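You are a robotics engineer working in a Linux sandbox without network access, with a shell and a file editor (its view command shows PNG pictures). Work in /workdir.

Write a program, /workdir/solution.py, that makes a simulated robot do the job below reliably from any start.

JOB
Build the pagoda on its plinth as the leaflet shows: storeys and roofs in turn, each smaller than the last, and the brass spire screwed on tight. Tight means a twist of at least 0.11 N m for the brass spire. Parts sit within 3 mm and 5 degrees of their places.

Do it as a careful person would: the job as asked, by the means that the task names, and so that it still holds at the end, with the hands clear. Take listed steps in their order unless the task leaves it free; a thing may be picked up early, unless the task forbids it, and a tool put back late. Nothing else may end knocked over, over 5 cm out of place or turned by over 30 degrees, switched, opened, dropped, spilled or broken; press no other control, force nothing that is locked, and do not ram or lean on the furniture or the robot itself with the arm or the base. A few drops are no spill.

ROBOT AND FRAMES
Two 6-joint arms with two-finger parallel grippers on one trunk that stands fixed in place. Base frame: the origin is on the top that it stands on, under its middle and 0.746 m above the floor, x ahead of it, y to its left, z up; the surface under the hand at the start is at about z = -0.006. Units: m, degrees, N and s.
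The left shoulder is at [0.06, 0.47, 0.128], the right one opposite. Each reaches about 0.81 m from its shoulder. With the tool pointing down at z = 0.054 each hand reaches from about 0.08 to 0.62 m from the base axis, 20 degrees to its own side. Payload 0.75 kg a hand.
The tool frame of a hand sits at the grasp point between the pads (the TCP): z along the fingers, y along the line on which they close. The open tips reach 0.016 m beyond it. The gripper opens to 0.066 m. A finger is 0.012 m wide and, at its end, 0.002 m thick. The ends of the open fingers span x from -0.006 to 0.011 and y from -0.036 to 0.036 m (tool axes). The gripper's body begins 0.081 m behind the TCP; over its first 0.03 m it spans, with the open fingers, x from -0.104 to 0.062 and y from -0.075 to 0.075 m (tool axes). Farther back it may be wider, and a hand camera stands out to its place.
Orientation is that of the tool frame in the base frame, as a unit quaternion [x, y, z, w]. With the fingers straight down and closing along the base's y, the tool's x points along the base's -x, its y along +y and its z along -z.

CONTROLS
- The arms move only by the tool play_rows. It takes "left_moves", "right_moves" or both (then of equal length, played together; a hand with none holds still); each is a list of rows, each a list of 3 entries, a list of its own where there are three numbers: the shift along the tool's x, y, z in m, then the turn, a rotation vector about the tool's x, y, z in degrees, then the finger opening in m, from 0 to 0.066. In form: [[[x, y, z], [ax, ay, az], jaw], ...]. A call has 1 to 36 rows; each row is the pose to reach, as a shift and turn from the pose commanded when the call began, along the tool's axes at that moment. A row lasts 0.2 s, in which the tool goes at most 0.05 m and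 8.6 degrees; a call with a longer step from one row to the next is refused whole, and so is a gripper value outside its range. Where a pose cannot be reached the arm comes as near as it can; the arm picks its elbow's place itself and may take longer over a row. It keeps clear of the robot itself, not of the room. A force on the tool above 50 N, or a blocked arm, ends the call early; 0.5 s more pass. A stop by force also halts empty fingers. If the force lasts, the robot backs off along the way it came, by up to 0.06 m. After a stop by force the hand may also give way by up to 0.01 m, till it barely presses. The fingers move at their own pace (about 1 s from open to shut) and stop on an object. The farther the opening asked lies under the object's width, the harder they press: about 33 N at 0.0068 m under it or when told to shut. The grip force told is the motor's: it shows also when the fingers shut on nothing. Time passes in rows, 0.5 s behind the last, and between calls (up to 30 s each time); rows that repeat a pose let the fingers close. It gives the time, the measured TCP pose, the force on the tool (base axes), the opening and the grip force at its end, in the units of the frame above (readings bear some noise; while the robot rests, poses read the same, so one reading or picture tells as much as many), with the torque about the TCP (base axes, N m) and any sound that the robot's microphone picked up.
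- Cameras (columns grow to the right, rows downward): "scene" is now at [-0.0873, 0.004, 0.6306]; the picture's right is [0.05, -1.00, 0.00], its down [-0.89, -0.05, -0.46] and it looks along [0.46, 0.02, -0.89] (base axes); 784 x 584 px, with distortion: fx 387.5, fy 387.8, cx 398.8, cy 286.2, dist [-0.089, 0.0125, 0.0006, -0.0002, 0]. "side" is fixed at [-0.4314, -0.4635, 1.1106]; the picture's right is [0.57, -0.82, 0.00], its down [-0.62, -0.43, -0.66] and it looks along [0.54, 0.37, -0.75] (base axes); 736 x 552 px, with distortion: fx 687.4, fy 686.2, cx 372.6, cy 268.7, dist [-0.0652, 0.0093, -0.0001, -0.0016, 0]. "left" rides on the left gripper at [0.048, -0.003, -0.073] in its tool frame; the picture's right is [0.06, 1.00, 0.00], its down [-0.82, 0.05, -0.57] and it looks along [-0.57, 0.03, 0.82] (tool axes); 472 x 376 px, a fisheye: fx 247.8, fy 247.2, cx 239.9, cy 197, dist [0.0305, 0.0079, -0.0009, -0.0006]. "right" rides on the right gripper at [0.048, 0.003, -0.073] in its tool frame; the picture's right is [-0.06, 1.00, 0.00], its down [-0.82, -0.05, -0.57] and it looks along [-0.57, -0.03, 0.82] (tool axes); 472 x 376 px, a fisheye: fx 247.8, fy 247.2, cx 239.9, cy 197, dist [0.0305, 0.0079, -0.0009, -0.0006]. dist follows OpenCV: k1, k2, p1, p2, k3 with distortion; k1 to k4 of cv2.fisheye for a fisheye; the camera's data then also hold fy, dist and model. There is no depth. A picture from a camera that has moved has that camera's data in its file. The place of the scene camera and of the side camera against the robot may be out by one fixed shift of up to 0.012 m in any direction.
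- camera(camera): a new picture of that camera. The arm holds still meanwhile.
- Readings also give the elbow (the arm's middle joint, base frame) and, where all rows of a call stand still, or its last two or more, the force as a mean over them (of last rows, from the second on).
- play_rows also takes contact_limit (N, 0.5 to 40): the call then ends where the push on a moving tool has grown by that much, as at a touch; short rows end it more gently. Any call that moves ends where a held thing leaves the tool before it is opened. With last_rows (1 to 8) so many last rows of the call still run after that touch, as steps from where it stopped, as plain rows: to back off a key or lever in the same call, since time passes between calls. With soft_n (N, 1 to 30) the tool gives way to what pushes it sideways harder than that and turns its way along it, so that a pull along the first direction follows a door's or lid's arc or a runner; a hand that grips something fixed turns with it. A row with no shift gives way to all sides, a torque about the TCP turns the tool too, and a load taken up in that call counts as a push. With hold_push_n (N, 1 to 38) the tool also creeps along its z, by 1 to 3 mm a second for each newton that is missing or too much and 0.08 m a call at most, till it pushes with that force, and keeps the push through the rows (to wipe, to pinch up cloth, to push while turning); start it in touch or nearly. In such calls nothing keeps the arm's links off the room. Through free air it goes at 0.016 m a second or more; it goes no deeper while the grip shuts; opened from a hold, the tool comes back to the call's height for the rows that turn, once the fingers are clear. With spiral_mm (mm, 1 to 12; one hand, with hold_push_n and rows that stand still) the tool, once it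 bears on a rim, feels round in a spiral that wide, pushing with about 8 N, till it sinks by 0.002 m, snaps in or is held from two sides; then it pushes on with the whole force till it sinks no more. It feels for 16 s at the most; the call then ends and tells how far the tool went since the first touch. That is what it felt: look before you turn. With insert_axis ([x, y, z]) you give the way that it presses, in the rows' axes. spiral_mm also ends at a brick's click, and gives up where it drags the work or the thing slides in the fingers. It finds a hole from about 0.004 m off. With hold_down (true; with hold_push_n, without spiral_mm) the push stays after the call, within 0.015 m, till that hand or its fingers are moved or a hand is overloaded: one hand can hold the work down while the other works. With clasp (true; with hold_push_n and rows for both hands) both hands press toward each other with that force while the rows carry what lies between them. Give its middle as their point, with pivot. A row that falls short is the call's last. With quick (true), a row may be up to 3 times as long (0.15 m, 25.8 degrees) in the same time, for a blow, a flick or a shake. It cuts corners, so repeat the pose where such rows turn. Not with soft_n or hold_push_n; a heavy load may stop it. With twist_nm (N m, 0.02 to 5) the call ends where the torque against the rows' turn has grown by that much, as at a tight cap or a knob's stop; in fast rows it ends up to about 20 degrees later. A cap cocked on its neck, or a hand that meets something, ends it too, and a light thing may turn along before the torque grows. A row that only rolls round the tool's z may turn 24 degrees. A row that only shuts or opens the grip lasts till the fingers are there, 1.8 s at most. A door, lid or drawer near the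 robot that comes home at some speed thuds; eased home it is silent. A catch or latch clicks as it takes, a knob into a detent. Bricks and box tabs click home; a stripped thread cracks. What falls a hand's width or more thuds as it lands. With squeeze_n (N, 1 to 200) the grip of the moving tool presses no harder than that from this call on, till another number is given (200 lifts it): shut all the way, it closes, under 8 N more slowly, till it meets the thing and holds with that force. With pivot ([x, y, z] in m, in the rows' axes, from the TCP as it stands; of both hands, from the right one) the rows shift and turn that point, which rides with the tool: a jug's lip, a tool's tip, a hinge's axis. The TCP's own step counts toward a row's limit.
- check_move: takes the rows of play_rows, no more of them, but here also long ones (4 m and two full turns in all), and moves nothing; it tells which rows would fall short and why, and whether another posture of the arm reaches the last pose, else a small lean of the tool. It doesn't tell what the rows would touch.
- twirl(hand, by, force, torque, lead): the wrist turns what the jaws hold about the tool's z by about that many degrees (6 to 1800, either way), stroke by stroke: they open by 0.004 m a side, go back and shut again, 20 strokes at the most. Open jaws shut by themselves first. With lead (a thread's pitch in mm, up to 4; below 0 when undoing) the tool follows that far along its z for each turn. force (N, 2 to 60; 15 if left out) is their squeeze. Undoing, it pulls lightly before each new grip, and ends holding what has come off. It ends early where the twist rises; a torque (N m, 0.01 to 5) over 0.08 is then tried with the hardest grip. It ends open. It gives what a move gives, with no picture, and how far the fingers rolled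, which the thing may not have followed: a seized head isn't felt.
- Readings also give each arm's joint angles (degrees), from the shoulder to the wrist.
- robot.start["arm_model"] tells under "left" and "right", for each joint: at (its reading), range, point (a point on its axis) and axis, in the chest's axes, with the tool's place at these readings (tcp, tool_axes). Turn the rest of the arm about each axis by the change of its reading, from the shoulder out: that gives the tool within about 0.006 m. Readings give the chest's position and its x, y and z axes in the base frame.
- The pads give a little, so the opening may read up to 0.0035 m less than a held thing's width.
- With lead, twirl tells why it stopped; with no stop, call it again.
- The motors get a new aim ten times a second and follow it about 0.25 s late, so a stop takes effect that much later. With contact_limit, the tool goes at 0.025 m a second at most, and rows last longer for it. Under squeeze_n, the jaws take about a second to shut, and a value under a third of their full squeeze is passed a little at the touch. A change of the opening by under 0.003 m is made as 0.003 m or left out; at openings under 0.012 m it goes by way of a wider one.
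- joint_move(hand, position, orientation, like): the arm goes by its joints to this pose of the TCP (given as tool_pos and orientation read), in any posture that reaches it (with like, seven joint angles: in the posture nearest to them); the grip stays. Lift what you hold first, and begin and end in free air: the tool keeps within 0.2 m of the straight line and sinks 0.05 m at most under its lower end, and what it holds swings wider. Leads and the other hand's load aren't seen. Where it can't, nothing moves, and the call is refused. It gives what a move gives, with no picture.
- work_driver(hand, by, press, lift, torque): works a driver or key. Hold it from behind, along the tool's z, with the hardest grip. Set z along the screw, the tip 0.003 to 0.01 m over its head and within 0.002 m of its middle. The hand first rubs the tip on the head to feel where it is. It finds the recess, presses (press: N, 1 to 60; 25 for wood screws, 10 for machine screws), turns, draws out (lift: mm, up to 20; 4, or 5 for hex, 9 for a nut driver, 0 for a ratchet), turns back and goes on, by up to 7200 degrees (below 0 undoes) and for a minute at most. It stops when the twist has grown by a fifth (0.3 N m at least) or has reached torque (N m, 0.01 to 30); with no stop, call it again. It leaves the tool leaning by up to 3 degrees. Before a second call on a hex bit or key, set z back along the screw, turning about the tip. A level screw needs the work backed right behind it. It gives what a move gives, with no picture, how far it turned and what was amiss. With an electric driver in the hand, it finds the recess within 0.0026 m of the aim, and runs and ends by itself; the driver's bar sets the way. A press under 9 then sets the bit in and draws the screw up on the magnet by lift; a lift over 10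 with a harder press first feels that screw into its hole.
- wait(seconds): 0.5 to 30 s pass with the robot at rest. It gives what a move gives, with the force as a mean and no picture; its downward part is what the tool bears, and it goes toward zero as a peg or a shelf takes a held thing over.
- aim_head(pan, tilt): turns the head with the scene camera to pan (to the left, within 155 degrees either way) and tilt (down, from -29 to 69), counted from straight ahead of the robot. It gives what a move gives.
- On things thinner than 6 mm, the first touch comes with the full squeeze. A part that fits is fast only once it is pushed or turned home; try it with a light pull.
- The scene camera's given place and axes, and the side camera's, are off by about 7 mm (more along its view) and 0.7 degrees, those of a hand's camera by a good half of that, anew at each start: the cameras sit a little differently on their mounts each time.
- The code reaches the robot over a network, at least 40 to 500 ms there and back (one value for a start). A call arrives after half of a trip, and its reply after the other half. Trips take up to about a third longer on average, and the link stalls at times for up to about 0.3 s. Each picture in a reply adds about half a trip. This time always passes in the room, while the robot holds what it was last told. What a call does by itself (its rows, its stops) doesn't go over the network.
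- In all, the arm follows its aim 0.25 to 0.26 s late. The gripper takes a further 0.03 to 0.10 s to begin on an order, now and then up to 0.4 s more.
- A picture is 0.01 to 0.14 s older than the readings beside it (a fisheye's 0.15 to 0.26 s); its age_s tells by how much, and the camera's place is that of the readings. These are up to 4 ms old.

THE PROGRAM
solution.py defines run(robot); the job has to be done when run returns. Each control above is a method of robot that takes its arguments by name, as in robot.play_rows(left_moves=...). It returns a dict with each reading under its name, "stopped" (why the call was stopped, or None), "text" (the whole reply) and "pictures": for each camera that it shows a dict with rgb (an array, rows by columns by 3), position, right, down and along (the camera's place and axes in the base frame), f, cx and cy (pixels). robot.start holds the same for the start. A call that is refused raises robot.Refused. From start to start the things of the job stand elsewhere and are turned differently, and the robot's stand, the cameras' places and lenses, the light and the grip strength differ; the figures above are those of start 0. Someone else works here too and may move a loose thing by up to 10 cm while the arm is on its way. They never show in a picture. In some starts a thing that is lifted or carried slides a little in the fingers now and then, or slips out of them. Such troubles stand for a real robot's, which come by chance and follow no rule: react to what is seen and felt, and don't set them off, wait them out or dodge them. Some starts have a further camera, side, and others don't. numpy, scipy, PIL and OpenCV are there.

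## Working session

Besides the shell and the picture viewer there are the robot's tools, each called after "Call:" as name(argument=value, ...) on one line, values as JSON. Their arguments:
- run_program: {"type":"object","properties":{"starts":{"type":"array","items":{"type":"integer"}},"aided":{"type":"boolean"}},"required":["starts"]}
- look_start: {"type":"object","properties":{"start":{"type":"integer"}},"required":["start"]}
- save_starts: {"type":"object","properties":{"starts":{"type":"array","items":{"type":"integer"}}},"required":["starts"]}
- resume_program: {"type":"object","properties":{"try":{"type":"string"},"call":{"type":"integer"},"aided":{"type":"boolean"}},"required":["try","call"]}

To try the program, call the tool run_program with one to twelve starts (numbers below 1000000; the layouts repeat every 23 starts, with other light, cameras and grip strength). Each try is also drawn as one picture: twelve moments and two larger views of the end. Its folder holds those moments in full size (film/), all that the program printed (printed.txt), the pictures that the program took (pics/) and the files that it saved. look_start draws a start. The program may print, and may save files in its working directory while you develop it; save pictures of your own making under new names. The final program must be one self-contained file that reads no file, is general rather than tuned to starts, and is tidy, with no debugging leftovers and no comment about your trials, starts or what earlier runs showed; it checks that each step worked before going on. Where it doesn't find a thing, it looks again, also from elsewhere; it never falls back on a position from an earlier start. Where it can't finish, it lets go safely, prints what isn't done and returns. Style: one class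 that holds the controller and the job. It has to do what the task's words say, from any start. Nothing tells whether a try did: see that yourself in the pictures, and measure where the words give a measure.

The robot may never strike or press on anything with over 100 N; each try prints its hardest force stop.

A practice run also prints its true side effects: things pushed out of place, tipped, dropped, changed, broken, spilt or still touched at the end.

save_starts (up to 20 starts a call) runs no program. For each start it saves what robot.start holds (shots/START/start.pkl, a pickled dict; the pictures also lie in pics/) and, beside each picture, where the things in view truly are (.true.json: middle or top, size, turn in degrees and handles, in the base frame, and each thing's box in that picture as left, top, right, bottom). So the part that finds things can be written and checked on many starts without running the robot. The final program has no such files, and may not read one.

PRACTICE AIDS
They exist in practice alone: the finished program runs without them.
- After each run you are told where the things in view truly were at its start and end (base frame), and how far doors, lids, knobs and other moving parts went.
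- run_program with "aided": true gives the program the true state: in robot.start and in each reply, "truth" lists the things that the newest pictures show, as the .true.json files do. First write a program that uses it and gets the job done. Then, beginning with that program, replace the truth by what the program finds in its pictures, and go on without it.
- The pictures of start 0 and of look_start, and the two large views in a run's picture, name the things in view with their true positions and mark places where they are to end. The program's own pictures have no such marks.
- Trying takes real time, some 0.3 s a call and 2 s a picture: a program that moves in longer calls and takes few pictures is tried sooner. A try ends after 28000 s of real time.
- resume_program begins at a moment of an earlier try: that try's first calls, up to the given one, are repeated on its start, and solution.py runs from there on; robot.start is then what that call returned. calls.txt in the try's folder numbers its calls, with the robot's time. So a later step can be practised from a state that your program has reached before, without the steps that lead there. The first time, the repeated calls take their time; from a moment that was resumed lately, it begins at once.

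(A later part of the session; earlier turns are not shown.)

```bash
cd /workdir && cat src/c0.py
```

```text
PARK = {hand: downward((0.3, SHOULDERS[hand][1], 0.28)) for hand in SHOULDERS}
TIPS = pose((0.0045, 0, 0.0169))
STICTION = np.radians([0.35, 0.65, 0.45, 0.15, 0.15, 0.15])
DOWN = np.array([0, 0, -1.0])
SNUG, TIGHT = 0.16, 0.3
LEAD = 0.001
NOTHING = (np.zeros((0, 3)), np.zeros(0))

def grip(k, yaw, pitch):
    """Tool pose in a part's axes, with the pads' ends on its middle."""
    if k == SPIRE:
        return spire_grip(yaw, pitch)
    depth = PARTS[k].tips + 0.005 * min(abs(np.sin(np.radians(pitch))), 0.6)
    return downward((0, 0, depth + 0.005), yaw, pitch) @ pose((0, 0, 0.005 / max(np.cos(np.radians(pitch)), 0.8))) @ inv(TIPS)

def spire_grip(yaw, pitch):
    """Tool pose in the spire's axes: from the side with the pads' middle on its foot, from above with the wrist's axis."""
    if abs(pitch) > 45:
        return downward((0, 0, 0.009), yaw, pitch) @ pose((-0.0045, 0, -0.0124))
    return downward((0, 0, 0.0085 + 0.008 * np.sin(np.radians(pitch))), yaw, pitch) @ pose((0, 0, -0.0105))

def opening(k):
    return min(OPEN, PARTS[k].width + 0.018)

def way_out(k, T, tool):
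    """The shift that takes the fingers from a grip on the part at T to just over it."""
    up = unit(tool[:3, 1] * (DOWN @ tool[:3, 1]) - DOWN)
    corners = carry(T, lattice(PARTS[k].width / 2, PARTS[k].width, (0, PARTS[k].rise)))
    return up * (0.02 if k == SPIRE else ((corners - (tool @ TIPS)[:3, 3]) @ up).max() + 0.006)

def lies(T):
    return T[2, 2] < 0.7

def leaning(T):
    """The rotation vector that lays a square part flat on its nearest face."""
    axis = T[:3, np.abs(T[2, :3]).argmax()]
    return unit(np.cross(DOWN, axis * np.sign(axis[2]))) * np.arccos(min(abs(axis[2]), 1))

def settled(k, T, limit=8):
    """The nearest pose in which a part rests on a level top, unless it leans by more degrees than limit."""
    if k == SPIRE:
        resting = turn('z', np.degrees(np.arctan2(T[1, 2], T[0, 2]))) @ LYING if lies(T) else upright(T)
    else:
        resting = twist(np.r_[0, 0, 0, leaning(T)]) @ T if np.linalg.norm(leaning(T)) < np.radians(limit) else T
    return pose(carry(T, (0, 0, 0.009)) - 0.009 * resting[:3, 2], resting[:3, :3])

def setting(grasp, face):
    """The pose on a spot from which a gripped part settles on this face; None if the hand cannot tip that far."""
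    face = np.copysign(face, grasp.pitch)
    lean = grasp.pitch - face - np.clip(grasp.pitch - face, -40, 53)
    if abs(lean) > (10 if face else 25):
        return None
    T = turn('y', face + lean) @ turn('z', -grasp.yaw)
    return lifted(T, -carry(T, PARTS[grasp.k].shape.edges[:, 0])[:, 2].min())

class Builder:
    """Stacks the pagoda with both arms, steering each move by the cameras."""

    def __init__(self, robot):
        self.robot = robot
        self.read, self.gap, self.aim, self.mount = {}, {}, {}, {}
        self.jaw = dict.fromkeys(SHOULDERS, OPEN)
        self.held = dict.fromkeys(SHOULDERS)
        self.trim = {hand: np.zeros(6) for hand in SHOULDERS}
        self.unsure = {hand: np.diag(np.radians([1.3, 0.9, 1.1, 2.5, 2.5, 2.5]) ** 2) for hand in SHOULDERS}
        self.places, self.stack = {}, [np.eye(4)]
        self.fallen, self.missed, self.shunned = {}, [], []
        self.table, self.leaflet, self.floor = 0.0, None, None
        self.head, self.head_fix, self.seat = None, np.eye(4), None
        self.clasp, self.tight, self.wound, self.troubles = None, False, 0.0, 0
        self.note(robot.start)

    # Moving the arms

    def note(self, reply):
        for hand in SHOULDERS:
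            if hand + '_tool_pos' in reply:
                self.read[hand] = solve(hand, read_pose(reply, hand))
                self.gap[hand] = reply[hand + '_finger_gap']
        self.reply = reply
        return reply

    def tool(self, hand):
        """Where the tool truly is: its reading, with the joints' learnt offsets."""
        return forward(hand, self.read[hand] + self.trim[hand])

    def joints(self, hand, T):
        return solve(hand, T) - self.trim[hand]

    def reset(self, hand):
        """Go up a little to a command that is known exactly."""
        if not self.held[hand] and self.jaw[hand] < OPEN:
            self.jaw[hand] = OPEN
            self.note(self.robot.play_rows(**{hand + '_moves': [[[0, 0, 0], [0, 0, 0], OPEN]] * 2}))
        q = self.read[hand]
        straight, swung = lifted(forward(hand, q), 0.02), forward(hand, np.clip(q - np.radians([0, 3, 0, 0, 0, 0]), *STOPS))
        for T in [straight] * bool(slack(hand, straight) > -3) + [swung]:
            try:
                self.note(self.robot.joint_move(hand=hand, position=T[:3, 3].tolist(), like=list(self.reply[hand + '_joint angles']),
                                                orientation=Rotation.from_matrix(T[:3, :3]).as_quat().tolist()))
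                self.aim[hand] = solve(hand, T)
                return
            except self.robot.Refused:
                continue
        self.aim[hand] = q - droop(hand, q)

    def follow(self, hand, path, **options):
        """Command these joint angles, one a row; tells whether a stop on torque ended that."""
        if not np.isfinite(path).all():
            raise RuntimeError(f'the {hand} arm is at the end of its reach')
        path = np.clip(path, *STOPS)
        for at in range(0, len(path), 20):
            back = inv(forward(hand, self.aim[hand]))
            steps = [untwist(back @ T) for T in forward(hand, path[at:at + 20])]
            rows = [[step[:3].tolist(), np.degrees(step[3:]).tolist(), float(self.jaw[hand])] for step in steps]
            reply = self.note(self.robot.play_rows(**{hand + '_moves': rows}, **options))
            self.aim[hand] = path[at:at + 20][-1]
            if 'torque grew' in (reply['stopped'] or ''):
                self.aim[hand] = self.read[hand]
                return True
            if reply['stopped'] or any('out of reach' in key for key in reply):
                self.reset(hand)
                raise RuntimeError(f'the {hand} arm stopped short: {reply["stopped"] or "out of reach"}')
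        return False

    def play(self, hand, stops, jaw=None, stride=0.04, rest=1, **options):
        """Go through these joint angles one after the other."""
        self.jaw[hand] = self.jaw[hand] if jaw is None else jaw
        path = [self.aim[hand]]
        for q in stops:
            path += list(line(hand, path[-1], q, stride)) + [q] * rest
        self.follow(hand, path[1:], **options)

    def fingers(self, hand, jaw, **options):
        self.play(hand, [self.aim[hand]], jaw, rest=2, **options)

    def shift(self, hand, step, **options):
        """Move the tool straight by step (base axes) and tell how far it went that way."""
        before = self.tool(hand)
        change = self.joints(hand, pose(step) @ before) - self.read[hand]
        if not np.isfinite(change).all():
            raise RuntimeError(f'the {hand} arm is at the end of its reach')
        slip = self.aim[hand] + droop(hand, self.read[hand]) - self.read[hand]
        free = np.where(slip * change < 0, np.sign(change) * 1.6 * STICTION, 0) * (np.abs(change) > 0.5 * STICTION)
        self.play(hand, [self.aim[hand] + free + change * share for share in (0.1, 0.4, 0.7, 1, 1)], rest=0, **options)
        return (self.tool(hand) - before)[:3, 3] @ unit(np.array(step))

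    def approach(self, hand, goal, point=(0, 0, 0.016), within=0.0009, tries=6):
        """Settle on goal from above, with each joint's friction taken up the way that it goes on downward."""
        q = self.joints(hand, goal)
        trend = self.joints(hand, lifted(goal, -0.008)) - q
        if not np.isfinite(trend).all():
            raise RuntimeError(f'the {hand} arm cannot reach its goal')
        way = np.sign(trend)
        lead = way * STICTION - droop(hand, q)
        if np.abs(self.aim[hand] - self.read[hand] - lead).max() < np.radians(0.7) and apart(goal, self.tool(hand))[0] < 0.012:
            lead = np.r_[(self.aim[hand] - self.read[hand])[:3], lead[3:]]
        for attempt in range(tries):
            back = q + lead - trend - way * (2 * STICTION + np.radians(0.25))
            self.play(hand, [back, back, q + lead - trend * 0.6, q + lead - trend * 0.25, q + lead, q + lead], rest=0, stride=0.025)
            miss = carry(goal, point) - carry(self.tool(hand), point)
            if np.linalg.norm(miss * (1, 1, 0.5)) < within * (1 + 0.1 * attempt):
                break
            lead = lead + (q - self.read[hand]) * (0.9, 0.9, 0.9, 0.5, 0.5, 0.5) / (1 + 0.5 * attempt)
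        return way * STICTION

    # Keeping clear

    def level(self, k):
        """Base-frame pose of a built part, or of the seat for the next one."""
        return self.places[0] @ (self.stack[k] if k < len(self.stack) else self.stack[-1] @ pose((0, 0, PARTS[k - 1].rise)))

    def poses(self, without=()):
        poses = {**self.places, **{k: self.level(k) for k in range(len(self.stack)) if 0 in self.places}}
        return {k: T for k, T in poses.items() if k not in without}

    def things(self, without=()):
        return [b for k, T in self.poses(without).items() for b in part_boxes(k, T)]

    def balls(self, hand, tools=None, gap=OPEN):
        tools, load = self.tool(hand) if tools is None else tools, self.held[hand]
        centres, radii = arm_balls(hand, tools, PARTS[load.k].width if load else gap)
        if load:
            points = carry(load.pose, part_balls(load.k)) @ np.swapaxes(tools[..., :3, :3], -1, -2) + tools[..., None, :3, 3]
            centres, radii = np.concatenate([centres, points], -2), np.r_[radii, [0.008] * points.shape[-2]]
        return centres, radii

    def room(self, hand, tools, without=(), gap=OPEN, other=None, low=False):
        """The least distance of the arm and its load from anything, at each tool pose; low leaves out fingers over the table."""
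        centres, radii = self.balls(hand, np.asarray(tools), gap)
        gaps = clearance(FIXED + [HEAD] + [self.leaflet] * bool(self.leaflet) + self.things(without), centres, radii).min(-1)
        gaps[..., UPPER_ARM] = 1
        height = centres[..., 2] - radii - self.table
        height[..., :8] += low
        height[..., UPPER_ARM.stop:] += low
        gaps = np.minimum(gaps, height)
        far, sizes = self.balls(OTHER[hand]) if other is None else other
        if len(far):
            gaps = np.minimum(gaps, (np.linalg.norm(centres[..., None, :] - far, axis=-1) - sizes).min(-1) - radii - 0.02)
        return np.nan_to_num(gaps.min(-1), nan=-1)

    def travel(self, hand, goal):
        """Take the cheapest way to goal that keeps clear of everything known."""
        ends = [self.read[hand] + self.trim[hand], solve(hand, goal)]
        if not np.isfinite(ends).all():
            raise RuntimeError(f'the {hand} arm cannot reach its goal')
        nodes = list(ends)
        for T in forward(hand, ends):
            inward = unit((SHOULDERS[hand] - T[:3, 3]) * (1, 1, 0))
            nodes += [solve(hand, pose(pull * inward - rise * DOWN) @ T) for rise in (0, 0.03, 0.07, 0.13, 0.2, 0.28)
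                      for pull in (0, 0.08, 0.18) if rise or pull]
            nodes += [solve(hand, pose(side * np.cross(T[:3, 1], DOWN) - 0.02 * DOWN) @ T) for side in (-0.07, 0.07)]
        for share in (0, 0.5, 1):
            middle = ends[0] + share * (ends[1] - ends[0])
            for out, z in ((0.25, 0.2), (0.25, 0.38), (0.4, 0.15), (0.4, 0.33)):
                q = solve(hand, downward(SHOULDERS[hand] * (1, 1, 0) + (out, 0, z)))
                nodes.append(np.r_[middle[0], q[1:5], middle[5]])
        nodes = np.array(ends + [np.clip(q, LOWEST, HIGHEST) for q in nodes[2:] if np.isfinite(q).all()])
        tools = forward(hand, nodes)[:, :3, 3]
        cost = np.linalg.norm(tools[:, None] - tools, axis=-1) + 0.1 * np.abs(nodes[:, None] - nodes).max(-1) + 0.05
        least, fresh, limit = {}, True, min(0.004, *self.room(hand, forward(hand, ends)) - 0.003)
        while fresh:
            before, route = dijkstra(cost, indices=0, return_predecessors=True)[1], [1]
            while route[0]:
                route.insert(0, before[route[0]])
            legs = list(zip(route, route[1:]))
            fresh = [leg for leg in legs if leg not in least]
            for a, b in fresh:
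                gaps = self.room(hand, forward(hand, line(hand, nodes[a], nodes[b], 0.015)))
                least[a, b] = gaps.min()
                cost[a, b] += 0.1 * np.sum(np.maximum(1 - gaps / 0.035, 0) ** 3) + 5 * (gaps.min() < limit)
        if min(least[leg] for leg in legs) < limit:
            raise RuntimeError(f'no free way for the {hand} arm')
        stops = nodes[route[1:]] - self.trim[hand]
        self.play(hand, stops - droop(hand, stops), stride=0.03 if self.held[hand] else 0.04)

    def park(self, hands=SHOULDERS):
        for hand in sorted(hands, key=lambda hand: -self.tool(hand)[2, 3]):
            if apart(self.tool(hand), PARK[hand])[0] > 0.04:
                self.travel(hand, PARK[hand])

    # Seeing

    def look(self, camera):
        view = make_view(self.robot.camera(camera=camera)['pictures'][camera])
        if camera in self.mount:
            view.pose = self.tool(camera) @ self.mount[camera]
            view.hidden = finger_mask(view, self.mount[camera], self.gap[camera])
        elif camera == 'scene':
            view.pose = view.pose @ self.head_fix
        view.known = cover(view, FIXED + [self.leaflet] * bool(self.leaflet)) if camera == 'scene' else view.known
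        if camera == 'scene':
            for hand in SHOULDERS:
                view.hidden |= cover(view, (), *self.balls(hand))
        return view

    def calibrate(self):
        """Find how the three cameras sit: the hands' by their fingers, the head's by the arms' base plates."""
        for hand in SHOULDERS:
            self.reset(hand)
            self.fingers(hand, OPEN)
            views = []
            for T in (downward(PARK[hand][:3, 3] + (0.06, -0.3 * SHOULDERS[hand][1], 0), 0, -15), PARK[hand]):
                self.travel(hand, T)
                views.append(self.look(hand))
            self.mount[hand] = find_mount(views, inv(forward(hand, self.read[hand])) @ views[-1].pose)
        self.turn_head(0, 62)
        view = self.look('scene')
        view.hidden |= cover(view, FIXED[2:])
        lever = np.eye(6)
        lever[:3, 3:] = np.cross(view.pose[:3, 3], np.eye(3)).T
        plates = search(view, PLATES, [turn('z', a) for a in (-1, 0, 1)], lattice(0.032, 0.004, np.arange(-0.032, 0.033, 0.008)),
                        lever @ spread(0.012, 0.012, 0.6, 0.6) @ lever.T)
        if plates.score > 0.5:
            self.head_fix = inv(plates.pose @ view.pose)

    def turn_head(self, pan, tilt):
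        if self.head != (pan, tilt):
            self.note(self.robot.aim_head(pan=pan, tilt=tilt))
            self.head = (pan, tilt)

    def built(self):
        """The built parts as a group in the plinth's axes."""
        return [(PARTS[k].shape, T) for k, T in enumerate(self.stack)]

    def survey(self, needed):
        """Look over the table with the head and note all that lies there; needed parts that it misses are searched for."""
        self.park()
        loose, seen, views = list(range(len(self.stack), SPIRE + 1)) + [0] * (len(self.stack) == 1), {}, []
        for direction in ((0, 62), (30, 58), (-30, 58), (0, 45)):
            self.turn_head(*direction)
            view = self.look('scene')
            if self.leaflet is None:
                self.leaflet = find_leaflet(view, self.table)
                view.known |= cover(view, [self.leaflet] * bool(self.leaflet))
            if len(self.stack) > 1:
                if not views:
                    self.follow_tower(view)
                view.known |= cover(view, self.things(loose))
            fits = find_parts(view, [k for k in loose if k not in seen], (0.25, 0, self.table), 0.62)
            if self.floor is None and len(fits) > 3:
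                self.table = float(np.median([(view.pose @ f.pose)[2, 3] for k, f in fits.items() if k != SPIRE]))
            if not views:
                self.floor = top_view(view, (0.25, 0, self.table), 0.62)
            for k, found in fits.items():
                T, eye = view.pose @ found.pose, view.pose[:3, 3]
                if k in self.places and (k == SPIRE or k in self.fallen) and apart(T, self.places[k])[0] < 0.04:
                    T = self.places[k]
                elif k != SPIRE:
                    T = pose(eye + (T[:3, 3] - eye) * (self.table - eye[2]) / (T[2, 3] - eye[2]), upright(T)[:3, :3])
                if not any(k == j and apart(T, vain)[0] < 0.012 for j, vain in self.missed):
                    seen[k] = T
            self.places.update(seen)
            if all(k in self.places for k in (needed if views else loose)):
                return
            views.append(view)
        for k in needed:
            if k not in self.places and not any(self.find_fallen(view, k, (0.25, 0), 0.62) for view in views):
                self.sweep(k)

    def neighbours(self, view, k, place):
        """The other parts round a place, as bodies in a camera's frame."""
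        return [(PARTS[j].shape, inv(view.pose) @ T) for j, T in self.poses([k]).items() if np.linalg.norm(T[:2, 3] - place[:2]) < 0.14]

    def find_fallen(self, view, k, centre, span):
        """Look for a storey or roof that has tumbled, on the table or on the tower; tells whether it is there."""
        if not 0 < k < SPIRE:
            return False
        view.known |= cover(view, self.things([k]))
        places = [T[:3, 3] - 0.022 * DOWN for T in spots(view, PARTS[k].stuff, np.r_[centre, self.table], span, 4)]
        if 0 in self.places:
            places.append(self.level(len(self.stack))[:3, 3] - 0.022 * DOWN)
        fits = [find_tumbled(view, k, place, self.neighbours(view, k, place)) for place in places]
        fits = [found for found in fits if found.score > 0.5 and found.support > 50]
        if fits:
            self.places[k] = self.fallen[k] = settled(k, view.pose @ max(fits, key=lambda found: found.score).pose)
        return bool(fits)

    def follow_tower(self, view):
        """Find the tower again in the head's picture, also if it has been pushed."""
        for span, step, yaws in ((0.01, 0.002, [0]), (0.12, 0.004, range(-40, 41, 10))):
            guesses = [self.places[0] @ turn('z', yaw) for yaw in yaws]
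            found = search(view, self.built(), guesses, lattice(span, step), spread(0.004, 0.002, 0.5, 3))
            if found.score > 0.5:
                T = upright(view.pose @ found.pose)
                T[2, 3] = self.table
                self.places[0] = T
                return

    def sweep(self, k):
        """Search the table for a part with the hands' cameras, from where it was last on."""
        self.missed = []
        last = self.fallen.get(k, pose((0.5, 0, 0)))[:2, 3]
        centres = [(x, side * y) for side in (1, -1) for x, y in ((0.5, 0.08), (0.3, 0.2), (0.5, 0.35), (0.1, 0.2), (0.3, 0.55), (-0.08, 0.22))]
        for x, y in sorted(centres + [(0.25, 0), last], key=lambda centre: np.linalg.norm(centre - last)):
            hand = 'left' if y > 0 else 'right'
            tools = np.array([downward((x, y, z), yaw, pitch) @ pose((0, 0, -0.15)) for z in (0, 0.06)
                              for yaw in range(0, 360, 20) for pitch in (15, 35, 50)])
            ease = np.minimum(slack(hand, tools) / 12, self.room(hand, tools, other=NOTHING) / 0.03)
            if ease.max() < 0.5:
                continue
            self.park([OTHER[hand]])
            self.travel(hand, tools[ease.argmax()])
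            view = self.look(hand)
            view.known = cover(view, FIXED + self.things() + [self.leaflet] * bool(self.leaflet))
            found = find_parts(view, [k], (x, y, self.table), 0.22).get(k)
            if found:
                self.places[k] = settled(k, view.pose @ found.pose)
            if found or self.find_fallen(view, k, (x, y), 0.22):
                self.park()
                return
        raise RuntimeError(f'cannot find the {PARTS[k].name}')

    def sight(self, hand, view, group, guess, span, vague, others=(), learn=False):
        """Fit a group near its guessed pose in a hand's picture; with learn, what differs corrects the joints' offsets."""
        q = self.read[hand] + self.trim[hand]
        J = np.stack([untwist(inv(guess) @ forward(hand, q) @ inv(forward(hand, q + 1e-5 * e)) @ guess) for e in np.eye(6)], 1) / 1e-5
        doubt = J @ self.unsure[hand] @ J.T + vague
        if span:
            values, axes = np.linalg.eigh(doubt[3:, 3:])
            leans = [s * np.sqrt(value) * axis for value, axis in zip(values, axes.T) if value > 0.03 ** 2 for s in (-1.3, 1.3)]
            shifts = lattice(span, 0.0035, (-0.3 * span, 0, 0.3 * span)) @ facing(guess[:3, 3] - view.pose[:3, 3]).T
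            found = search(view, group, [guess @ twist(np.r_[0, 0, 0, lean]) for lean in [np.zeros(3)] + leans], shifts, doubt, others, 3)
        else:
            found = fit(view, group, inv(view.pose) @ guess, doubt, others, reaches=(7, 4, 3, 2))
        if learn and found.score > 0.4:
            self.learn(hand, J, untwist(inv(guess) @ view.pose @ found.pose), vague + 3 * found.doubt)
            view.pose = self.tool(hand) @ self.mount[hand]
        return found

    def learn(self, hand, J, miss, noise):
        total = inv(J @ self.unsure[hand] @ J.T + noise)
        if miss @ total @ miss < 30:
            gain = self.unsure[hand] @ J.T @ total
            self.trim[hand] = self.trim[hand] + gain @ miss
            self.unsure[hand] = self.unsure[hand] - gain @ J @ self.unsure[hand] + np.eye(6) * np.radians(0.12) ** 2

    def locate(self, hand, k, first):
        """Find a loose part with the hand's camera, also where it has been moved to; tells how far that is."""
        view, group, guess = self.look(hand), [(PARTS[k].shape, np.eye(4))], self.places[k]
        fallen = k in self.fallen and k != SPIRE
        others = self.neighbours(view, k, guess[:3, 3]) if fallen else []
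        if k == SPIRE:
            vague = spread(0.002, 0.004, 0.5, 0.5) + np.diag([0, 0.004, 0, np.radians(10 if first else 3) * lies(guess), 0, 0]) ** 2
        else:
            vague = spread(0.005, 0.004, 0.5 + 3 * fallen, 2) if first else spread(0.003, 0.003, 0.5 + fallen, 1)
        fits = [self.sight(hand, view, group, guess, 0.035 if first else 0.007, vague, others, first and not fallen and k != SPIRE)]
        if fits[0].score < 0.5:
            fits += find_parts(view, [k], np.r_[guess[:2, 3], self.table], 0.16).values()
        if first and k != SPIRE and (fallen or fits[-1].score < 0.45):
            fits.append(find_tumbled(view, k, carry(guess, (0, 0, 0.015)), others))
        found = max(fits, key=lambda found: found.score)
        if found.score < 0.45:
            self.missed.append((k, self.places.pop(k)))
            self.fallen[k] = guess
            raise RuntimeError(f'the {PARTS[k].name} is not where it was')
        self.places[k] = quartered(settled(k, view.pose @ found.pose), guess)
        if np.linalg.norm((guess - self.places[k])[2, :3]) > 0.3:
            self.fallen[k] = guess
            raise RuntimeError(f'the {PARTS[k].name} rests another way')
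        return apart(guess, self.places[k])[0]
```

```bash
cd /workdir && cat src/c1.py
```

```text
    # Picking up and putting down

    def merit(self, hand, grips, k, without=()):
        """How comfortably the arm takes each of these grips on a part and leaves upward: below 0 it cannot, 1 is ample."""
        grips = np.asarray(grips)
        ease = np.min([slack(hand, lifted(grips, rise), self.trim[hand]) for rise in (-0.005, 0.05)], 0) / 12
        ease = np.minimum(ease, 1.5 - 2.6 * np.abs(grips[..., 2, 1]))
        able = ease > 0
        if able.any():
            ease[able] = np.minimum(ease[able], 0.15 + self.room(hand, grips[able], [k, *without], opening(k), NOTHING, True) / 0.03)
        return np.minimum(ease, 1 + 0.02 * ease)

    def grasps(self, k, T, pitches, without=()):
        """For each hand and pitch, the best grip on the part at T; those that went wrong before count less."""
        best = {}
        for hand in SHOULDERS:
            for pitch in pitches:
                holds = np.array([grip(k, yaw, pitch) for yaw in PARTS[k].yaws])
                tools = T @ holds
                q = np.nan_to_num(solve(hand, tools))
                taste = 1 - 0.03 * np.abs(q[:, 5] + q[:, 3]) - 0.17 * np.abs(np.arccos(np.clip(-tools[:, 2, 2], -1, 1)) - 0.26) - 0.06 * (pitch < 0)
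                for side, tool in self.shunned:
                    taste *= [0.4 if side == hand and np.all(np.less(apart(tool, near), (0.03, 15))) else 1 for near in tools]
                ease = self.merit(hand, tools, k, without)
                ease = np.where(ease > 0, ease * taste, ease)
                at = ease.argmax()
                best[hand, pitch] = SimpleNamespace(k=k, hand=hand, yaw=PARTS[k].yaws[at], pitch=pitch, hold=holds[at], ease=ease[at])
        return best

    def fetch(self, k, takers):
        """Pick a part up with the best of the takers, which rate (hand, pitch), and tell that grip.

        If none of them serves, the part is only moved to a handier spot or face."""
        picks = self.grasps(k, self.places[k], PARTS[k].pitches)
        enough = min(0.3, 0.7 * max(takers.values()))
        if enough <= 0:
            raise RuntimeError(f'no hand can set the {PARTS[k].name}')
        takers = {key: ease for key, ease in takers.items() if ease > enough}
        grasp = picks[max(takers, key=lambda key: min(picks[key].ease, takers[key]))]
        if grasp.ease < 0.3 and self.rehandle(picks, list(takers), 1.5 * max(grasp.ease, 0)):
            return None
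        if grasp.ease <= 0:
            raise RuntimeError(f'no hand can take the {PARTS[k].name}')
        self.pick(grasp)
        return grasp

    def rehandle(self, picks, takers, least):
        """Put a part upright where a taker can have it, or else on a face from which that can be done; tells whether it could."""
        k = next(iter(picks.values())).k
        for enough in (max(least, 0.35), least):
            heirs = takers
            for face in PARTS[k].faces:
                able = [grasp for grasp in picks.values() if setting(grasp, face) is not None]
                able.sort(key=lambda grasp: 0.005 * abs(abs(grasp.pitch) - face) - min(grasp.ease, 0.7))
                for grasp in [grasp for grasp in able if grasp.ease > enough][:5]:
                    spot = self.best_spot(grasp, face, self.places[k][:3, 3], heirs)
                    if spot is not None:
                        self.pick(grasp)
                        self.put_down(grasp.hand, spot)
                        return True
                heirs = [(grasp.hand, grasp.pitch) for grasp in able]
        return False

    def pick(self, grasp):
        """Take a loose part with this grip."""
        hand, k, part = grasp.hand, grasp.k, PARTS[grasp.k]
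        self.shunned.append((hand, self.places[k] @ grasp.hold))
        near = False
        for _ in range(8):
            goal = self.places[k] @ grasp.hold
            over = way_out(k, self.places[k], goal)
            if self.merit(hand, [goal], k)[0] < min(0.1, grasp.ease - 0.2):
                raise RuntimeError(f'the {part.name} needs another grip')
            if not near:
                self.travel(hand, pose(over - 0.03 * DOWN) @ goal)
                near = self.locate(hand, k, True) < 0.03
                continue
            self.approach(hand, pose(over) @ goal, within=0.0012)
            if self.locate(hand, k, False) > 0.02:
                raise RuntimeError(f'the {part.name} has been moved')
            miss = (inv(pose(over) @ self.places[k] @ grasp.hold @ TIPS) @ self.tool(hand) @ TIPS)[:3, 3]
            if abs(miss[1]) < 0.0015 + 0.1 * (opening(k) - part.width) and np.linalg.norm(miss) < 0.004:
                break
        else:
            raise RuntimeError(f'cannot settle over the {part.name}')
        self.fingers(hand, opening(k))
        drop = (self.tool(hand) - self.places[k] @ grasp.hold)[:3, 3] @ unit(over)
        if self.shift(hand, -drop * unit(over)) < drop - 0.005 - 0.01 * abs(goal[2, 1]):
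            self.shift(hand, 1.5 * over)
            raise RuntimeError(f'the fingers met the {part.name}')
        self.fingers(hand, 0)
        if not -0.006 < self.gap[hand] - part.width < 0.002:
            self.release(hand)
            raise RuntimeError(f'missed the {part.name}')
        self.shunned.pop()
        self.fallen.pop(k, None)
        self.held[hand], grasp.pose = grasp, inv(self.tool(hand)) @ self.places.pop(k)
        self.shift(hand, -0.03 * DOWN)
        self.check_hold(hand)

    def holds(self, hand):
        return bool(self.held[hand]) and self.gap[hand] > PARTS[self.held[hand].k].width - 0.007

    def check_hold(self, hand):
        """Make sure that the part is still between the fingers, and measure how it sits there."""
        load = self.held[hand]
        if not self.holds(hand):
            raise RuntimeError(f'the {PARTS[load.k].name} slipped out')
        view, group = self.look(hand), [(PARTS[load.k].shape, np.eye(4))]
        guesses = [self.tool(hand) @ TIPS @ turn('y', a) @ inv(TIPS) @ load.pose for a in range(-15, 16, 5)]
        found = search(view, group, guesses, lattice(0.008, 0.002, (-0.008, -0.004, 0, 0.004)), spread(0.003, 0.003, 2, 2), keep=3)
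        if found.score > 0.4:
            load.pose = self.mount[hand] @ found.pose
        return view

    def release(self, hand):
        load, self.held[hand] = self.held[hand], None
        if load:
            self.places[load.k] = settled(load.k, self.tool(hand) @ load.pose, 45)
        self.fingers(hand, OPEN)
        self.shift(hand, -0.035 * DOWN)

    def lower(self, hand, most, step=0.003):
        """Go down in short steps until the load is borne and a nudge sinks it no farther."""
        level = self.tool(hand)[2, 3]
        for _ in np.arange(0, most, step):
            self.shift(hand, step * DOWN)
            level -= step
            if self.tool(hand)[2, 3] > level + 0.003:
                aim, stuck = self.aim[hand], self.tool(hand)[2, 3]
                self.play(hand, [aim + bearing(hand, aim, 5), aim], rest=2)
                if self.tool(hand)[2, 3] > stuck - 0.0015:
                    return

    def put_down(self, hand, spot):
        load = self.held[hand]
        self.travel(hand, lifted(spot, 0.035) @ inv(load.pose))
        self.check_hold(hand)
        self.approach(hand, lifted(spot, 0.008) @ inv(load.pose), within=0.003)
        self.lower(hand, 0.024)
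        self.release(hand)

    def free_spots(self, radius, without):
        """Places on the bare table with this much room round them."""
        top = self.floor
        bare = top.seen & (top.grey < 0.5) & (np.abs(top.red) < 0.3) & (top.light > -0.3)
        bare = cv2.morphologyEx(bare.astype(np.uint8), cv2.MORPH_CLOSE, disc(0.005))
        wide = cv2.distanceTransform(bare, cv2.DIST_L2, 5) * CELL > radius
        places = top.places[::10, ::10][wide[::10, ::10]]
        return places[clearance(self.things(without), places + (0, 0, 0.01), np.full(len(places), radius)).min(-1) > 0]

    def best_spot(self, grasp, face, near, heirs=()):
        """A pose on the free table in which to let a part go onto this face, handy also for one of the heirs (hand, pitch)."""
        k, rest, best = grasp.k, setting(grasp, face), (0.4 if heirs else 0.1, None)
        turns = np.array([turn('z', a) for a in range(0, 360, 30)])
        later = {hand: [settled(k, rest, 45) @ grip(k, yaw, pitch) for side, pitch in heirs if side == hand for yaw in PARTS[k].yaws]
                 for hand in dict(heirs)}
        for place in sorted(self.free_spots(1.42 * max(PARTS[k].half, 0.028) + 0.02, [k]), key=lambda place: np.linalg.norm(place - near)):
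            spots = pose(place) @ turns
            ease = self.merit(grasp.hand, spots @ rest @ grasp.hold, k)
            if later and ease.max() > best[0]:
                ease = np.minimum(ease, np.max([self.merit(hand, spots[:, None] @ later[hand], k).max(1) for hand in later], 0))
            if ease.max() > best[0]:
                best = (ease.max(), spots[ease.argmax()] @ rest)
            if best[0] > 0.8:
                break
        return best[1]

    # Stacking

    def watch_pose(self, hand, target, obstacle):
        """A pose from which this hand's camera sees target from the side, clear of the obstacle's balls."""
        tools, taste = [], []
        for yaw in range(0, 360, 12):
            for slope, lean, distance in ((32, 14, 0.21), (32, 22, 0.21), (32, 30, 0.22), (42, 20, 0.21), (22, 25, 0.22), (30, 20, 0.27)):
                T = downward((0, 0, 0), yaw, 90 - slope - lean)
                sight = T[:3, :3] @ (-np.sin(np.radians(lean)), 0, np.cos(np.radians(lean)))
                tools.append(pose(target - distance * sight - T[:3, :3] @ self.mount[hand][:3, 3]) @ T)
                behind = target + np.outer(np.linspace(0.1, 0.7, 13), sight)
                dark = clearance(FIXED, behind[behind[:, 2] > -0.03], np.zeros(1)).min(initial=1)
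                taste.append(-0.02 * abs(slope - 32) - 4 * distance - 0.01 * lean + 3 * min(dark, 0.1))
        tools = np.array(tools)
        ease = np.minimum(slack(hand, tools) / 6, 1)
        able = ease > 0
        ease[able] = np.minimum(ease[able], self.room(hand, tools[able], other=obstacle) / 0.035)
        if ease.max() < 0.2:
            raise RuntimeError('no pose to watch from')
        return tools[np.argmax(np.where(ease > 0.2, ease + taste, -9))]

    def tower(self):
        """The built parts under the spire as a group in the axes of the seat on top of them."""
        back = inv(self.level(min(len(self.stack), SPIRE))) @ self.places[0]
        return [(shape, back @ T) for shape, T in self.built()[:SPIRE]]

    def find_seat(self, eye, view, others=()):
        """Search this hand's picture for the tower, and note where the next seat is."""
        found = self.sight(eye, view, self.tower(), self.level(len(self.stack)), 0.035, spread(0.004, 0.004, 0.6, 1.5), others, True)
        if found.score < 0.35:
            raise RuntimeError('the tower is not as expected')
        self.seat = view.pose @ found.pose

    def see_seat(self, view, others, doubt=spread(0.0015, 0.0001, 0.03, 0.6)):
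        """The pose of the next seat in a hand's picture; before a resting camera it can only have slid."""
        tower, guess = self.tower(), inv(view.pose) @ self.seat
        others = [(shape, guess @ T) for shape, T in tower[:-4]] + others
        found = fit(view, tower[-4:], guess, doubt, others, reaches=(5, 3, 2, 2))
        if found.score < 0.3:
            raise RuntimeError('the tower is not as expected')
        self.seat = view.pose @ found.pose
        return found.pose

    def see_part(self, view, group, guess, span):
        """The pose of a part over the tower in the watching hand's picture."""
        seat = inv(view.pose) @ self.seat
        shifts = lattice(span, 0.003, (-0.008, 0, 0.008)) @ facing(guess[:3, 3] - view.pose[:3, 3]).T
        found = search(view, group, [guess], shifts, spread(0.005, 0.005, 2, 2), [(shape, seat @ T) for shape, T in self.tower()])
        if found.score < 0.35:
            raise RuntimeError('cannot see the part over the tower')
        return found.pose

    def handful(self, hand):
        """The held part and the fingers as a group in the part's axes."""
        load = self.held[hand]
        return [(PARTS[load.k].shape, np.eye(4)), (finger_solids(self.gap[hand]), inv(load.pose))]

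    def offset(self, hand, span=0.006):
        """The held part's pose in the axes of its seat, as the other hand's camera sees the two."""
        load, view, group = self.held[hand], self.look(OTHER[hand]), self.handful(hand)
        seen = self.see_part(view, group, load.bias @ self.tool(hand) @ load.pose, span)
        load.bias = view.pose @ seen @ inv(self.tool(hand) @ load.pose)
        return inv(self.see_seat(view, [(shape, seen @ T) for shape, T in group])) @ seen

    def align(self, hand, spin):
        """Bring the held part just over its peg; tells how high it then is over its seat."""
        load, hover = self.held[hand], pose((0, 0, 0.015)) @ spin
        for attempt in range(9):
            offset = self.offset(hand, 0.006 if attempt else 0.03)
            miss = untwist(offset @ inv(spin))
            near = np.linalg.norm(miss[:2]) < 0.0007 + 0.0002 * attempt and 0.0115 < miss[2] < 0.019
            if attempt and near and np.degrees(abs(miss[5])) < 1 + 0.15 * attempt and np.degrees(np.linalg.norm(miss[3:5])) < 2.5:
                return miss[2]
            share = 0.7 if apart(offset, hover)[0] < 0.005 else 1
            self.approach(hand, self.tool(hand) @ load.pose @ twist(share * untwist(inv(offset) @ hover)) @ inv(load.pose), load.pose[:3, 3])
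        raise RuntimeError(f'cannot line the {PARTS[load.k].name} up')

    def place(self, hand, quarter):
        """Set the held part on the tower while the other hand watches, and see that it sits."""
        load, eye, spin = self.held[hand], OTHER[hand], turn('z', quarter)
        k, load.bias = load.k, np.eye(4)
        seat = self.level(k)
        tools = np.array([lifted(seat @ spin, z) @ inv(load.pose) for z in (0.05, 0)])
        self.shunned.append((hand, tools[1]))
        self.travel(hand, tools[0])
        centres, radii = self.balls(hand, tools)
        self.travel(eye, self.watch_pose(eye, seat[:3, 3], (np.vstack(centres), np.tile(radii, 2))))
        view = self.look(eye)
        self.find_seat(eye, view, [(shape, inv(view.pose) @ self.tool(hand) @ load.pose @ T) for shape, T in self.handful(hand)])
        toward = unit((inv(self.seat) @ view.pose)[:3, 3] * (1, 1, 0))
        for nudge in (0, 0.0015, -0.0015, 0):
            self.check_hold(hand)
            height = self.align(hand, pose(nudge * toward) @ spin)
            self.lower(hand, height + 0.008)
            if self.offset(hand)[2, 3] < 0.005:
                break
            self.shift(hand, -0.018 * DOWN)
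        else:
            raise RuntimeError(f'the {PARTS[k].name} does not go onto its peg')
        self.release(hand)
        view = self.look(eye)
        seen = self.see_part(view, [(PARTS[k].shape, np.eye(4))], self.seat, 0.009)
        distance, angle = apart(self.see_seat(view, [(PARTS[k].shape, seen)]), seen)
        if distance > 0.006 or angle > 6:
            raise RuntimeError(f'the {PARTS[k].name} does not sit')
        del self.places[k], self.shunned[-1]
        self.stack.append(self.stack[-1] @ pose((0, 0, PARTS[k - 1].rise)))

    def add(self, k):
        """Take one storey or roof to the tower, or a step nearer to it."""
        self.survey([0, k])
        seats = self.grasps(k, self.level(k), FROM_ABOVE, range(k))
        grasp = self.fetch(k, {key: seat.ease for key, seat in seats.items()})
        if grasp:
            self.place(grasp.hand, seats[grasp.hand, grasp.pitch].yaw - grasp.yaw)
```

```bash
cd /workdir && cat src/c2.py src/c3.py
```

```text
    # The spire

    def stance(self, hand, rise):
        """Heading, tilt and swing either way with which the tool can turn the spire, and go up by rise."""
        axis, options = pose(self.level(SPIRE)[:3, 3]), []
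        out = axis[:3, 3] - SHOULDERS[hand]
        yaw = np.degrees(np.arctan2(out[1], out[0]))
        for pitch in range(0, 31, 5):
            for swing in range(20, 151, 10):
                tools = [lifted(axis, z) @ spire_grip(yaw + a, pitch) for a in np.linspace(-swing, swing, 7) for z in (0, 0.012)]
                tools.append(lifted(axis, rise) @ spire_grip(yaw, pitch))
                ease = min(slack(hand, tools, self.trim[hand]).min() / 2, self.room(hand, tools, range(SPIRE + 1), other=NOTHING).min() / 0.015)
                options.append((200 * min(ease, 1) + swing - 1.8 * pitch, yaw, pitch, swing))
                if ease < 1:
                    break
        return max(options)[1:]

    def nearer_hand(self):
        return min(SHOULDERS, key=lambda hand: np.linalg.norm(self.places[0][:3, 3] - SHOULDERS[hand]))

    def crown(self):
        """Take the spire to its stud, or a step nearer to it: it has to stand before it can be held from above."""
        self.survey([SPIRE])
        hand = self.nearer_hand()
        yaw, pitch, _ = self.stance(hand, 0.035)
        if self.fetch(SPIRE, {(hand, pitch): 1}):
            self.travel(hand, pose(self.level(SPIRE)[:3, 3] - 0.028 * DOWN) @ spire_grip(yaw, pitch))
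            self.mount_spire(hand)

    def spire_offset(self, hand):
        """The held spire's pose in the axes of its seat, as this hand's own camera sees the two."""
        view = self.check_hold(hand)
        seen = inv(self.mount[hand]) @ self.held[hand].pose
        return inv(self.see_seat(view, [(PARTS[SPIRE].shape, seen)], spread(0.0015, 0.0015, 0.5, 0.6))) @ seen

    def caught(self, hand, height):
        """Whether the spire at this height has sunk onto the thread; in doubt a light pull tells, as the roof comes along."""
        if 0.0067 < height < 0.0088:
            start = self.tool(hand)[2, 3]
            for _ in range(6):
                if self.tool(hand)[2, 3] < start + 0.003:
                    self.shift(hand, -0.002 * DOWN)
            if self.spire_offset(hand)[2, 3] < height + 0.0015:
                self.lower(hand, 0.012, 0.0025)
                return True
        return height <= 0.0067

    def mount_spire(self, hand):
        """Set the held spire on its stud, and let go once the thread has caught it."""
        load = self.held[hand]
        self.find_seat(hand, self.check_hold(hand), [(PARTS[SPIRE].shape, inv(self.mount[hand]) @ load.pose)])
        for attempt in range(24):
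            offset = self.spire_offset(hand)
            aside, height, lean = np.linalg.norm(offset[:2, 3]), offset[2, 3], np.cross(offset[:3, 2], (0, 0, 1))
            if attempt and 0.0105 < height < 0.016 and aside < min(0.0005 + 0.0001 * attempt, 0.0012) and np.linalg.norm(lean) < 0.04:
                self.lower(hand, height, 0.0025)
            elif height > 0.0088 or aside > 0.002:
                hover = twist(np.r_[0, 0, 0.013, lean]) @ pose(axes=offset[:3, :3])
                self.approach(hand, self.tool(hand) @ load.pose @ inv(offset) @ hover @ inv(load.pose), load.pose[:3, 3], 0.0007)
            elif self.caught(hand, height):
                self.held[hand] = None
                self.stack.append(self.stack[-1] @ pose((0, 0, PARTS[SPIRE - 1].rise)))
                self.fingers(hand, OPEN)
                return
        raise RuntimeError('the spire does not go onto its stud')

    # Screwing

    def see_top(self, hand, span=0.006):
        """Note where the top roof is in this hand's picture; tells how high the spire stands over it."""
        view, tower, spire = self.look(hand), self.tower(), PARTS[SPIRE].shape
        others = [(shape, inv(view.pose) @ self.seat @ T) for shape, T in tower[:-1] + [(spire, pose((0, 0, 0.003)))]]
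        found = search(view, tower[-1:], [self.seat @ turn('z', a) for a in range(-42, 43, 6)],
                       lattice(span, 0.002, (-span / 2, 0, span / 2)), spread(0.003, 0.003, 1, 4), others)
        if found.score < 0.35:
            raise RuntimeError('the top roof is not as expected')
        self.seat = view.pose @ found.pose
        stands = search(view, [(spire, np.eye(4))], [lifted(self.seat, 0.004)], lattice(0, 1, np.arange(-0.004, 0.0041, 0.001)),
                        spread(0.0002, 0.002, 0.7, 0.1), [(shape, found.pose @ T) for shape, T in tower[-3:]])
        if stands.score < 0.25:
            self.fallen[SPIRE], self.stack, self.tight = self.seat, self.stack[:SPIRE], False
            raise RuntimeError('the spire is not on its stud')
        self.seat = upright(self.seat)
        return (inv(found.pose) @ stands.pose)[2, 3]

    def reach_top(self, hand, yaw, pitch):
        """Bring the open fingers to both sides of the spire."""
        if apart(self.tool(hand), self.level(SPIRE))[0] > 0.05:
            self.seat = self.level(SPIRE)
            self.travel(hand, pose(self.seat[:3, 3] - 0.012 * DOWN) @ spire_grip(yaw, pitch))
        self.see_top(hand, 0.014)
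        now = heading(self.tool(hand) @ inv(spire_grip(yaw, 0)))
        self.clasp = SimpleNamespace(axis=pose(self.seat[:3, 3] - 0.006 * DOWN), yaw=yaw + now, pitch=pitch, slip=np.zeros(6), lead=np.zeros(6))

    def clasp_top(self, hand, height, width):
        """Shut the fingers on the tower's axis, this high over the spire's seat."""
        clasp = self.clasp
        clasp.axis = pose(self.seat[:3, 3] - height * DOWN)
        goal = clasp.axis @ spire_grip(clasp.yaw, clasp.pitch)
        clasp.slip, q = self.approach(hand, goal, (0, 0, 0.0105), 0.001), self.joints(hand, goal)
        clasp.lead = self.aim[hand] - q + droop(hand, q) - clasp.slip
        self.fingers(hand, 0)
        if not -0.005 < self.gap[hand] - width < 0.001:
            raise RuntimeError('the fingers missed the top of the tower')

    def swivel(self, hand, yaw, push, step=7.5, **options):
        """Turn the tool about the tower's axis to this heading, step degrees a row, bearing down with push."""
        clasp, path = self.clasp, []
        yaws = np.r_[np.linspace(clasp.yaw, yaw, int(abs(yaw - clasp.yaw) / step) + 2), yaw]
        tools = np.array([clasp.axis @ spire_grip(a, clasp.pitch) for a in yaws])
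        angles = self.joints(hand, tools)
        for q, change in zip(angles, np.diff(angles, axis=0, prepend=angles[:1])):
            clasp.slip = np.clip(clasp.slip + 3 * change, -STICTION, STICTION)
            path.append(q + clasp.lead + clasp.slip - droop(hand, q) + bearing(hand, q, push))
        if self.follow(hand, list(line(hand, self.aim[hand], path[0])) + path[1:], **options):
            clasp.yaw = np.interp(self.read[hand][5], angles[:, 5], yaws)
        else:
            miss = (tools[-1] - self.tool(hand))[:3, 3] * (1, 1, 0)
            clasp.yaw, clasp.lead = yaw, clasp.lead + self.joints(hand, pose(0.5 * miss) @ tools[-1]) - angles[-1]

    def stroke(self, hand, end, free):
        """Turn the gripped spire on toward the heading end; tells whether it has come tight.

        Unless it still runs free, the hand bears down hard, so that the tower does not turn along."""
        strained = 0
        while True:
            torque = -np.array(self.reply[hand + '_moment']) @ forward(hand, self.read[hand])[:3, 2]
            strained += torque > SNUG
            if torque > TIGHT or strained > 7 or self.clasp.yaw - end < 0.5:
                return torque > TIGHT
            angle, step = (3, 1.6) if torque > SNUG else (130, 7.5) if free and not strained else (14, 3)
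            self.swivel(hand, max(end, self.clasp.yaw - angle), 6 if free else 22, step, twist_nm=float(max(TIGHT - torque, 0.14)))

    def screw(self):
        """Screw the spire down stroke by stroke, until it is tight or takes the whole tower along."""
        hand = self.nearer_hand()
        yaw, pitch, swing = self.stance(hand, 0.012)
        self.reach_top(hand, yaw, pitch)
        start, firm = self.seat, False
        for _ in range(int(10 * 180 / swing)):
            self.swivel(hand, yaw if firm else yaw + swing, -3, 18, quick=True)
            height = np.clip(self.see_top(hand), 0, 0.007)
            if firm or heading(inv(start) @ self.seat) < -36:
                self.tight = height < 0.002
                break
            self.clasp_top(hand, height, PARTS[SPIRE].width)
            firm = self.stroke(hand, yaw - swing, height > 0.0007 + LEAD * swing / 180)
            self.swivel(hand, self.clasp.yaw, 0)
            self.fingers(hand, OPEN)
        if not self.tight:
            raise RuntimeError('the spire does not screw down')

    def inspect(self):
        """Measure with the head how each roof is turned against the plinth; tells the largest twist."""
        self.park()
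        self.turn_head(0, 62)
        view = self.look('scene')
        self.follow_tower(view)
        seen = [self.level(k) for k in range(SPIRE + 1)]
        for k in [8, 6, 4, 2, 0] * 2:
            others = [(PARTS[j].shape, inv(view.pose) @ T) for j, T in enumerate(seen) if j != k]
            found = search(view, [(PARTS[k].shape, np.eye(4))], [self.level(k) @ turn('z', a) for a in range(-3 * k - 12, 3 * k + 13, 3)],
                           lattice(0.004, 0.002), spread(0.002, 0.001, 0.3, 4), others)
            if found.score < 0.3:
                raise RuntimeError(f'the {PARTS[k].name} is not as expected')
            seen[k] = view.pose @ found.pose
        twists = np.interp(range(SPIRE + 1), range(0, SPIRE, 2), [heading(inv(seen[0]) @ T) for T in seen[:SPIRE:2]])
        self.places[0] = pose(self.places[0][:3, 3]) @ turn('z', heading(seen[0]))
        self.stack = [pose(T[:3, 3]) @ turn('z', a) for T, a in zip(self.stack, twists)]
        self.wound = max(self.wound, abs(twists[-1]))
        return np.abs(twists).max()

    def straighten(self):
        """Undo the twist that screwing leaves in the pegs' play, by turning the top roof to and fro ever less."""
        hand, roof, twisted = self.nearer_hand(), PARTS[SPIRE - 1], heading(self.stack[SPIRE])
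        axis = pose(self.level(SPIRE)[:3, 3])
        swings = np.clip(self.wound, 16, 23) / 8 * np.array([7, -6, 5, -4, 3, -2, 1, 0])

        def ease(yaw, pitch):
            tools = [lifted(axis, z) @ spire_grip(yaw + a, pitch) for a in (twisted, *swings[:2]) for z in (-0.012, 0.02)]
            return min(slack(hand, tools).min() / 8, self.room(hand, tools, range(SPIRE + 1)).min() / 0.02, 1) - 0.01 * pitch

        yaw, pitch = max(((heading(self.places[0]) + quarter, pitch) for quarter in QUARTERS for pitch in range(0, 41, 5)),
                         key=lambda option: ease(*option))
        self.reach_top(hand, yaw + twisted, pitch)
        yaw += heading(inv(self.level(SPIRE)) @ self.seat)
        self.swivel(hand, yaw + twisted, 0)
        self.clasp_top(hand, -0.0115, roof.width)
        for swing in swings:
            self.swivel(hand, yaw + swing, 1, 3)
        self.fingers(hand, OPEN)
        self.stack = [pose(T[:3, 3]) for T in self.stack]
        self.shift(hand, -0.025 * DOWN)
    def recover(self):
        """Leave both hands empty and open."""
        for hand, load in self.held.items():
            if self.holds(hand):
                self.set_aside(hand)
            elif load:
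                self.fallen[load.k], self.held[hand] = self.tool(hand), None
            if self.jaw[hand] < OPEN:
                self.fingers(hand, OPEN)

    def set_aside(self, hand):
        """Put the held part down on the handiest free spot."""
        load = self.held[hand]
        self.reset(hand)
        self.park([OTHER[hand]])
        for face in PARTS[load.k].faces:
            spot = None if setting(load, face) is None else self.best_spot(load, face, self.tool(hand)[:3, 3])
            if spot is not None:
                return self.put_down(hand, spot)
        raise RuntimeError(f'no spot on the table suits the {PARTS[load.k].name}')

    def advance(self):
        """Do the next step of the job; tells whether all is done."""
        self.recover()
        if len(self.stack) < SPIRE:
            self.add(len(self.stack))
        elif len(self.stack) == SPIRE:
            self.crown()
        elif not self.tight:
            self.screw()
        else:
            for _ in range(3):
                if self.inspect() < 3.5:
                    return True
                self.straighten()
            return True
        return False

    def attempt(self, step):
        """The result of a step, or None if it went wrong."""
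        try:
            return bool(step())
        except (RuntimeError, self.robot.Refused) as trouble:
            print(f'Trouble: {trouble}')
            self.troubles += 1
            return None

    def build(self):
        self.calibrate()
        done = False
        while not done and self.troubles < 8:
            done = self.attempt(self.advance)
        self.attempt(self.recover)
        self.attempt(self.park)
        missing = [f'the {part.name} is not set' for part in PARTS[len(self.stack):]] + ['the spire is not tight'] * (not self.tight)
        print('The pagoda is built.' if done else 'Not done: ' + ', '.join(missing or ['the tower may be twisted']))


def run(robot):
    Builder(robot).build()
```

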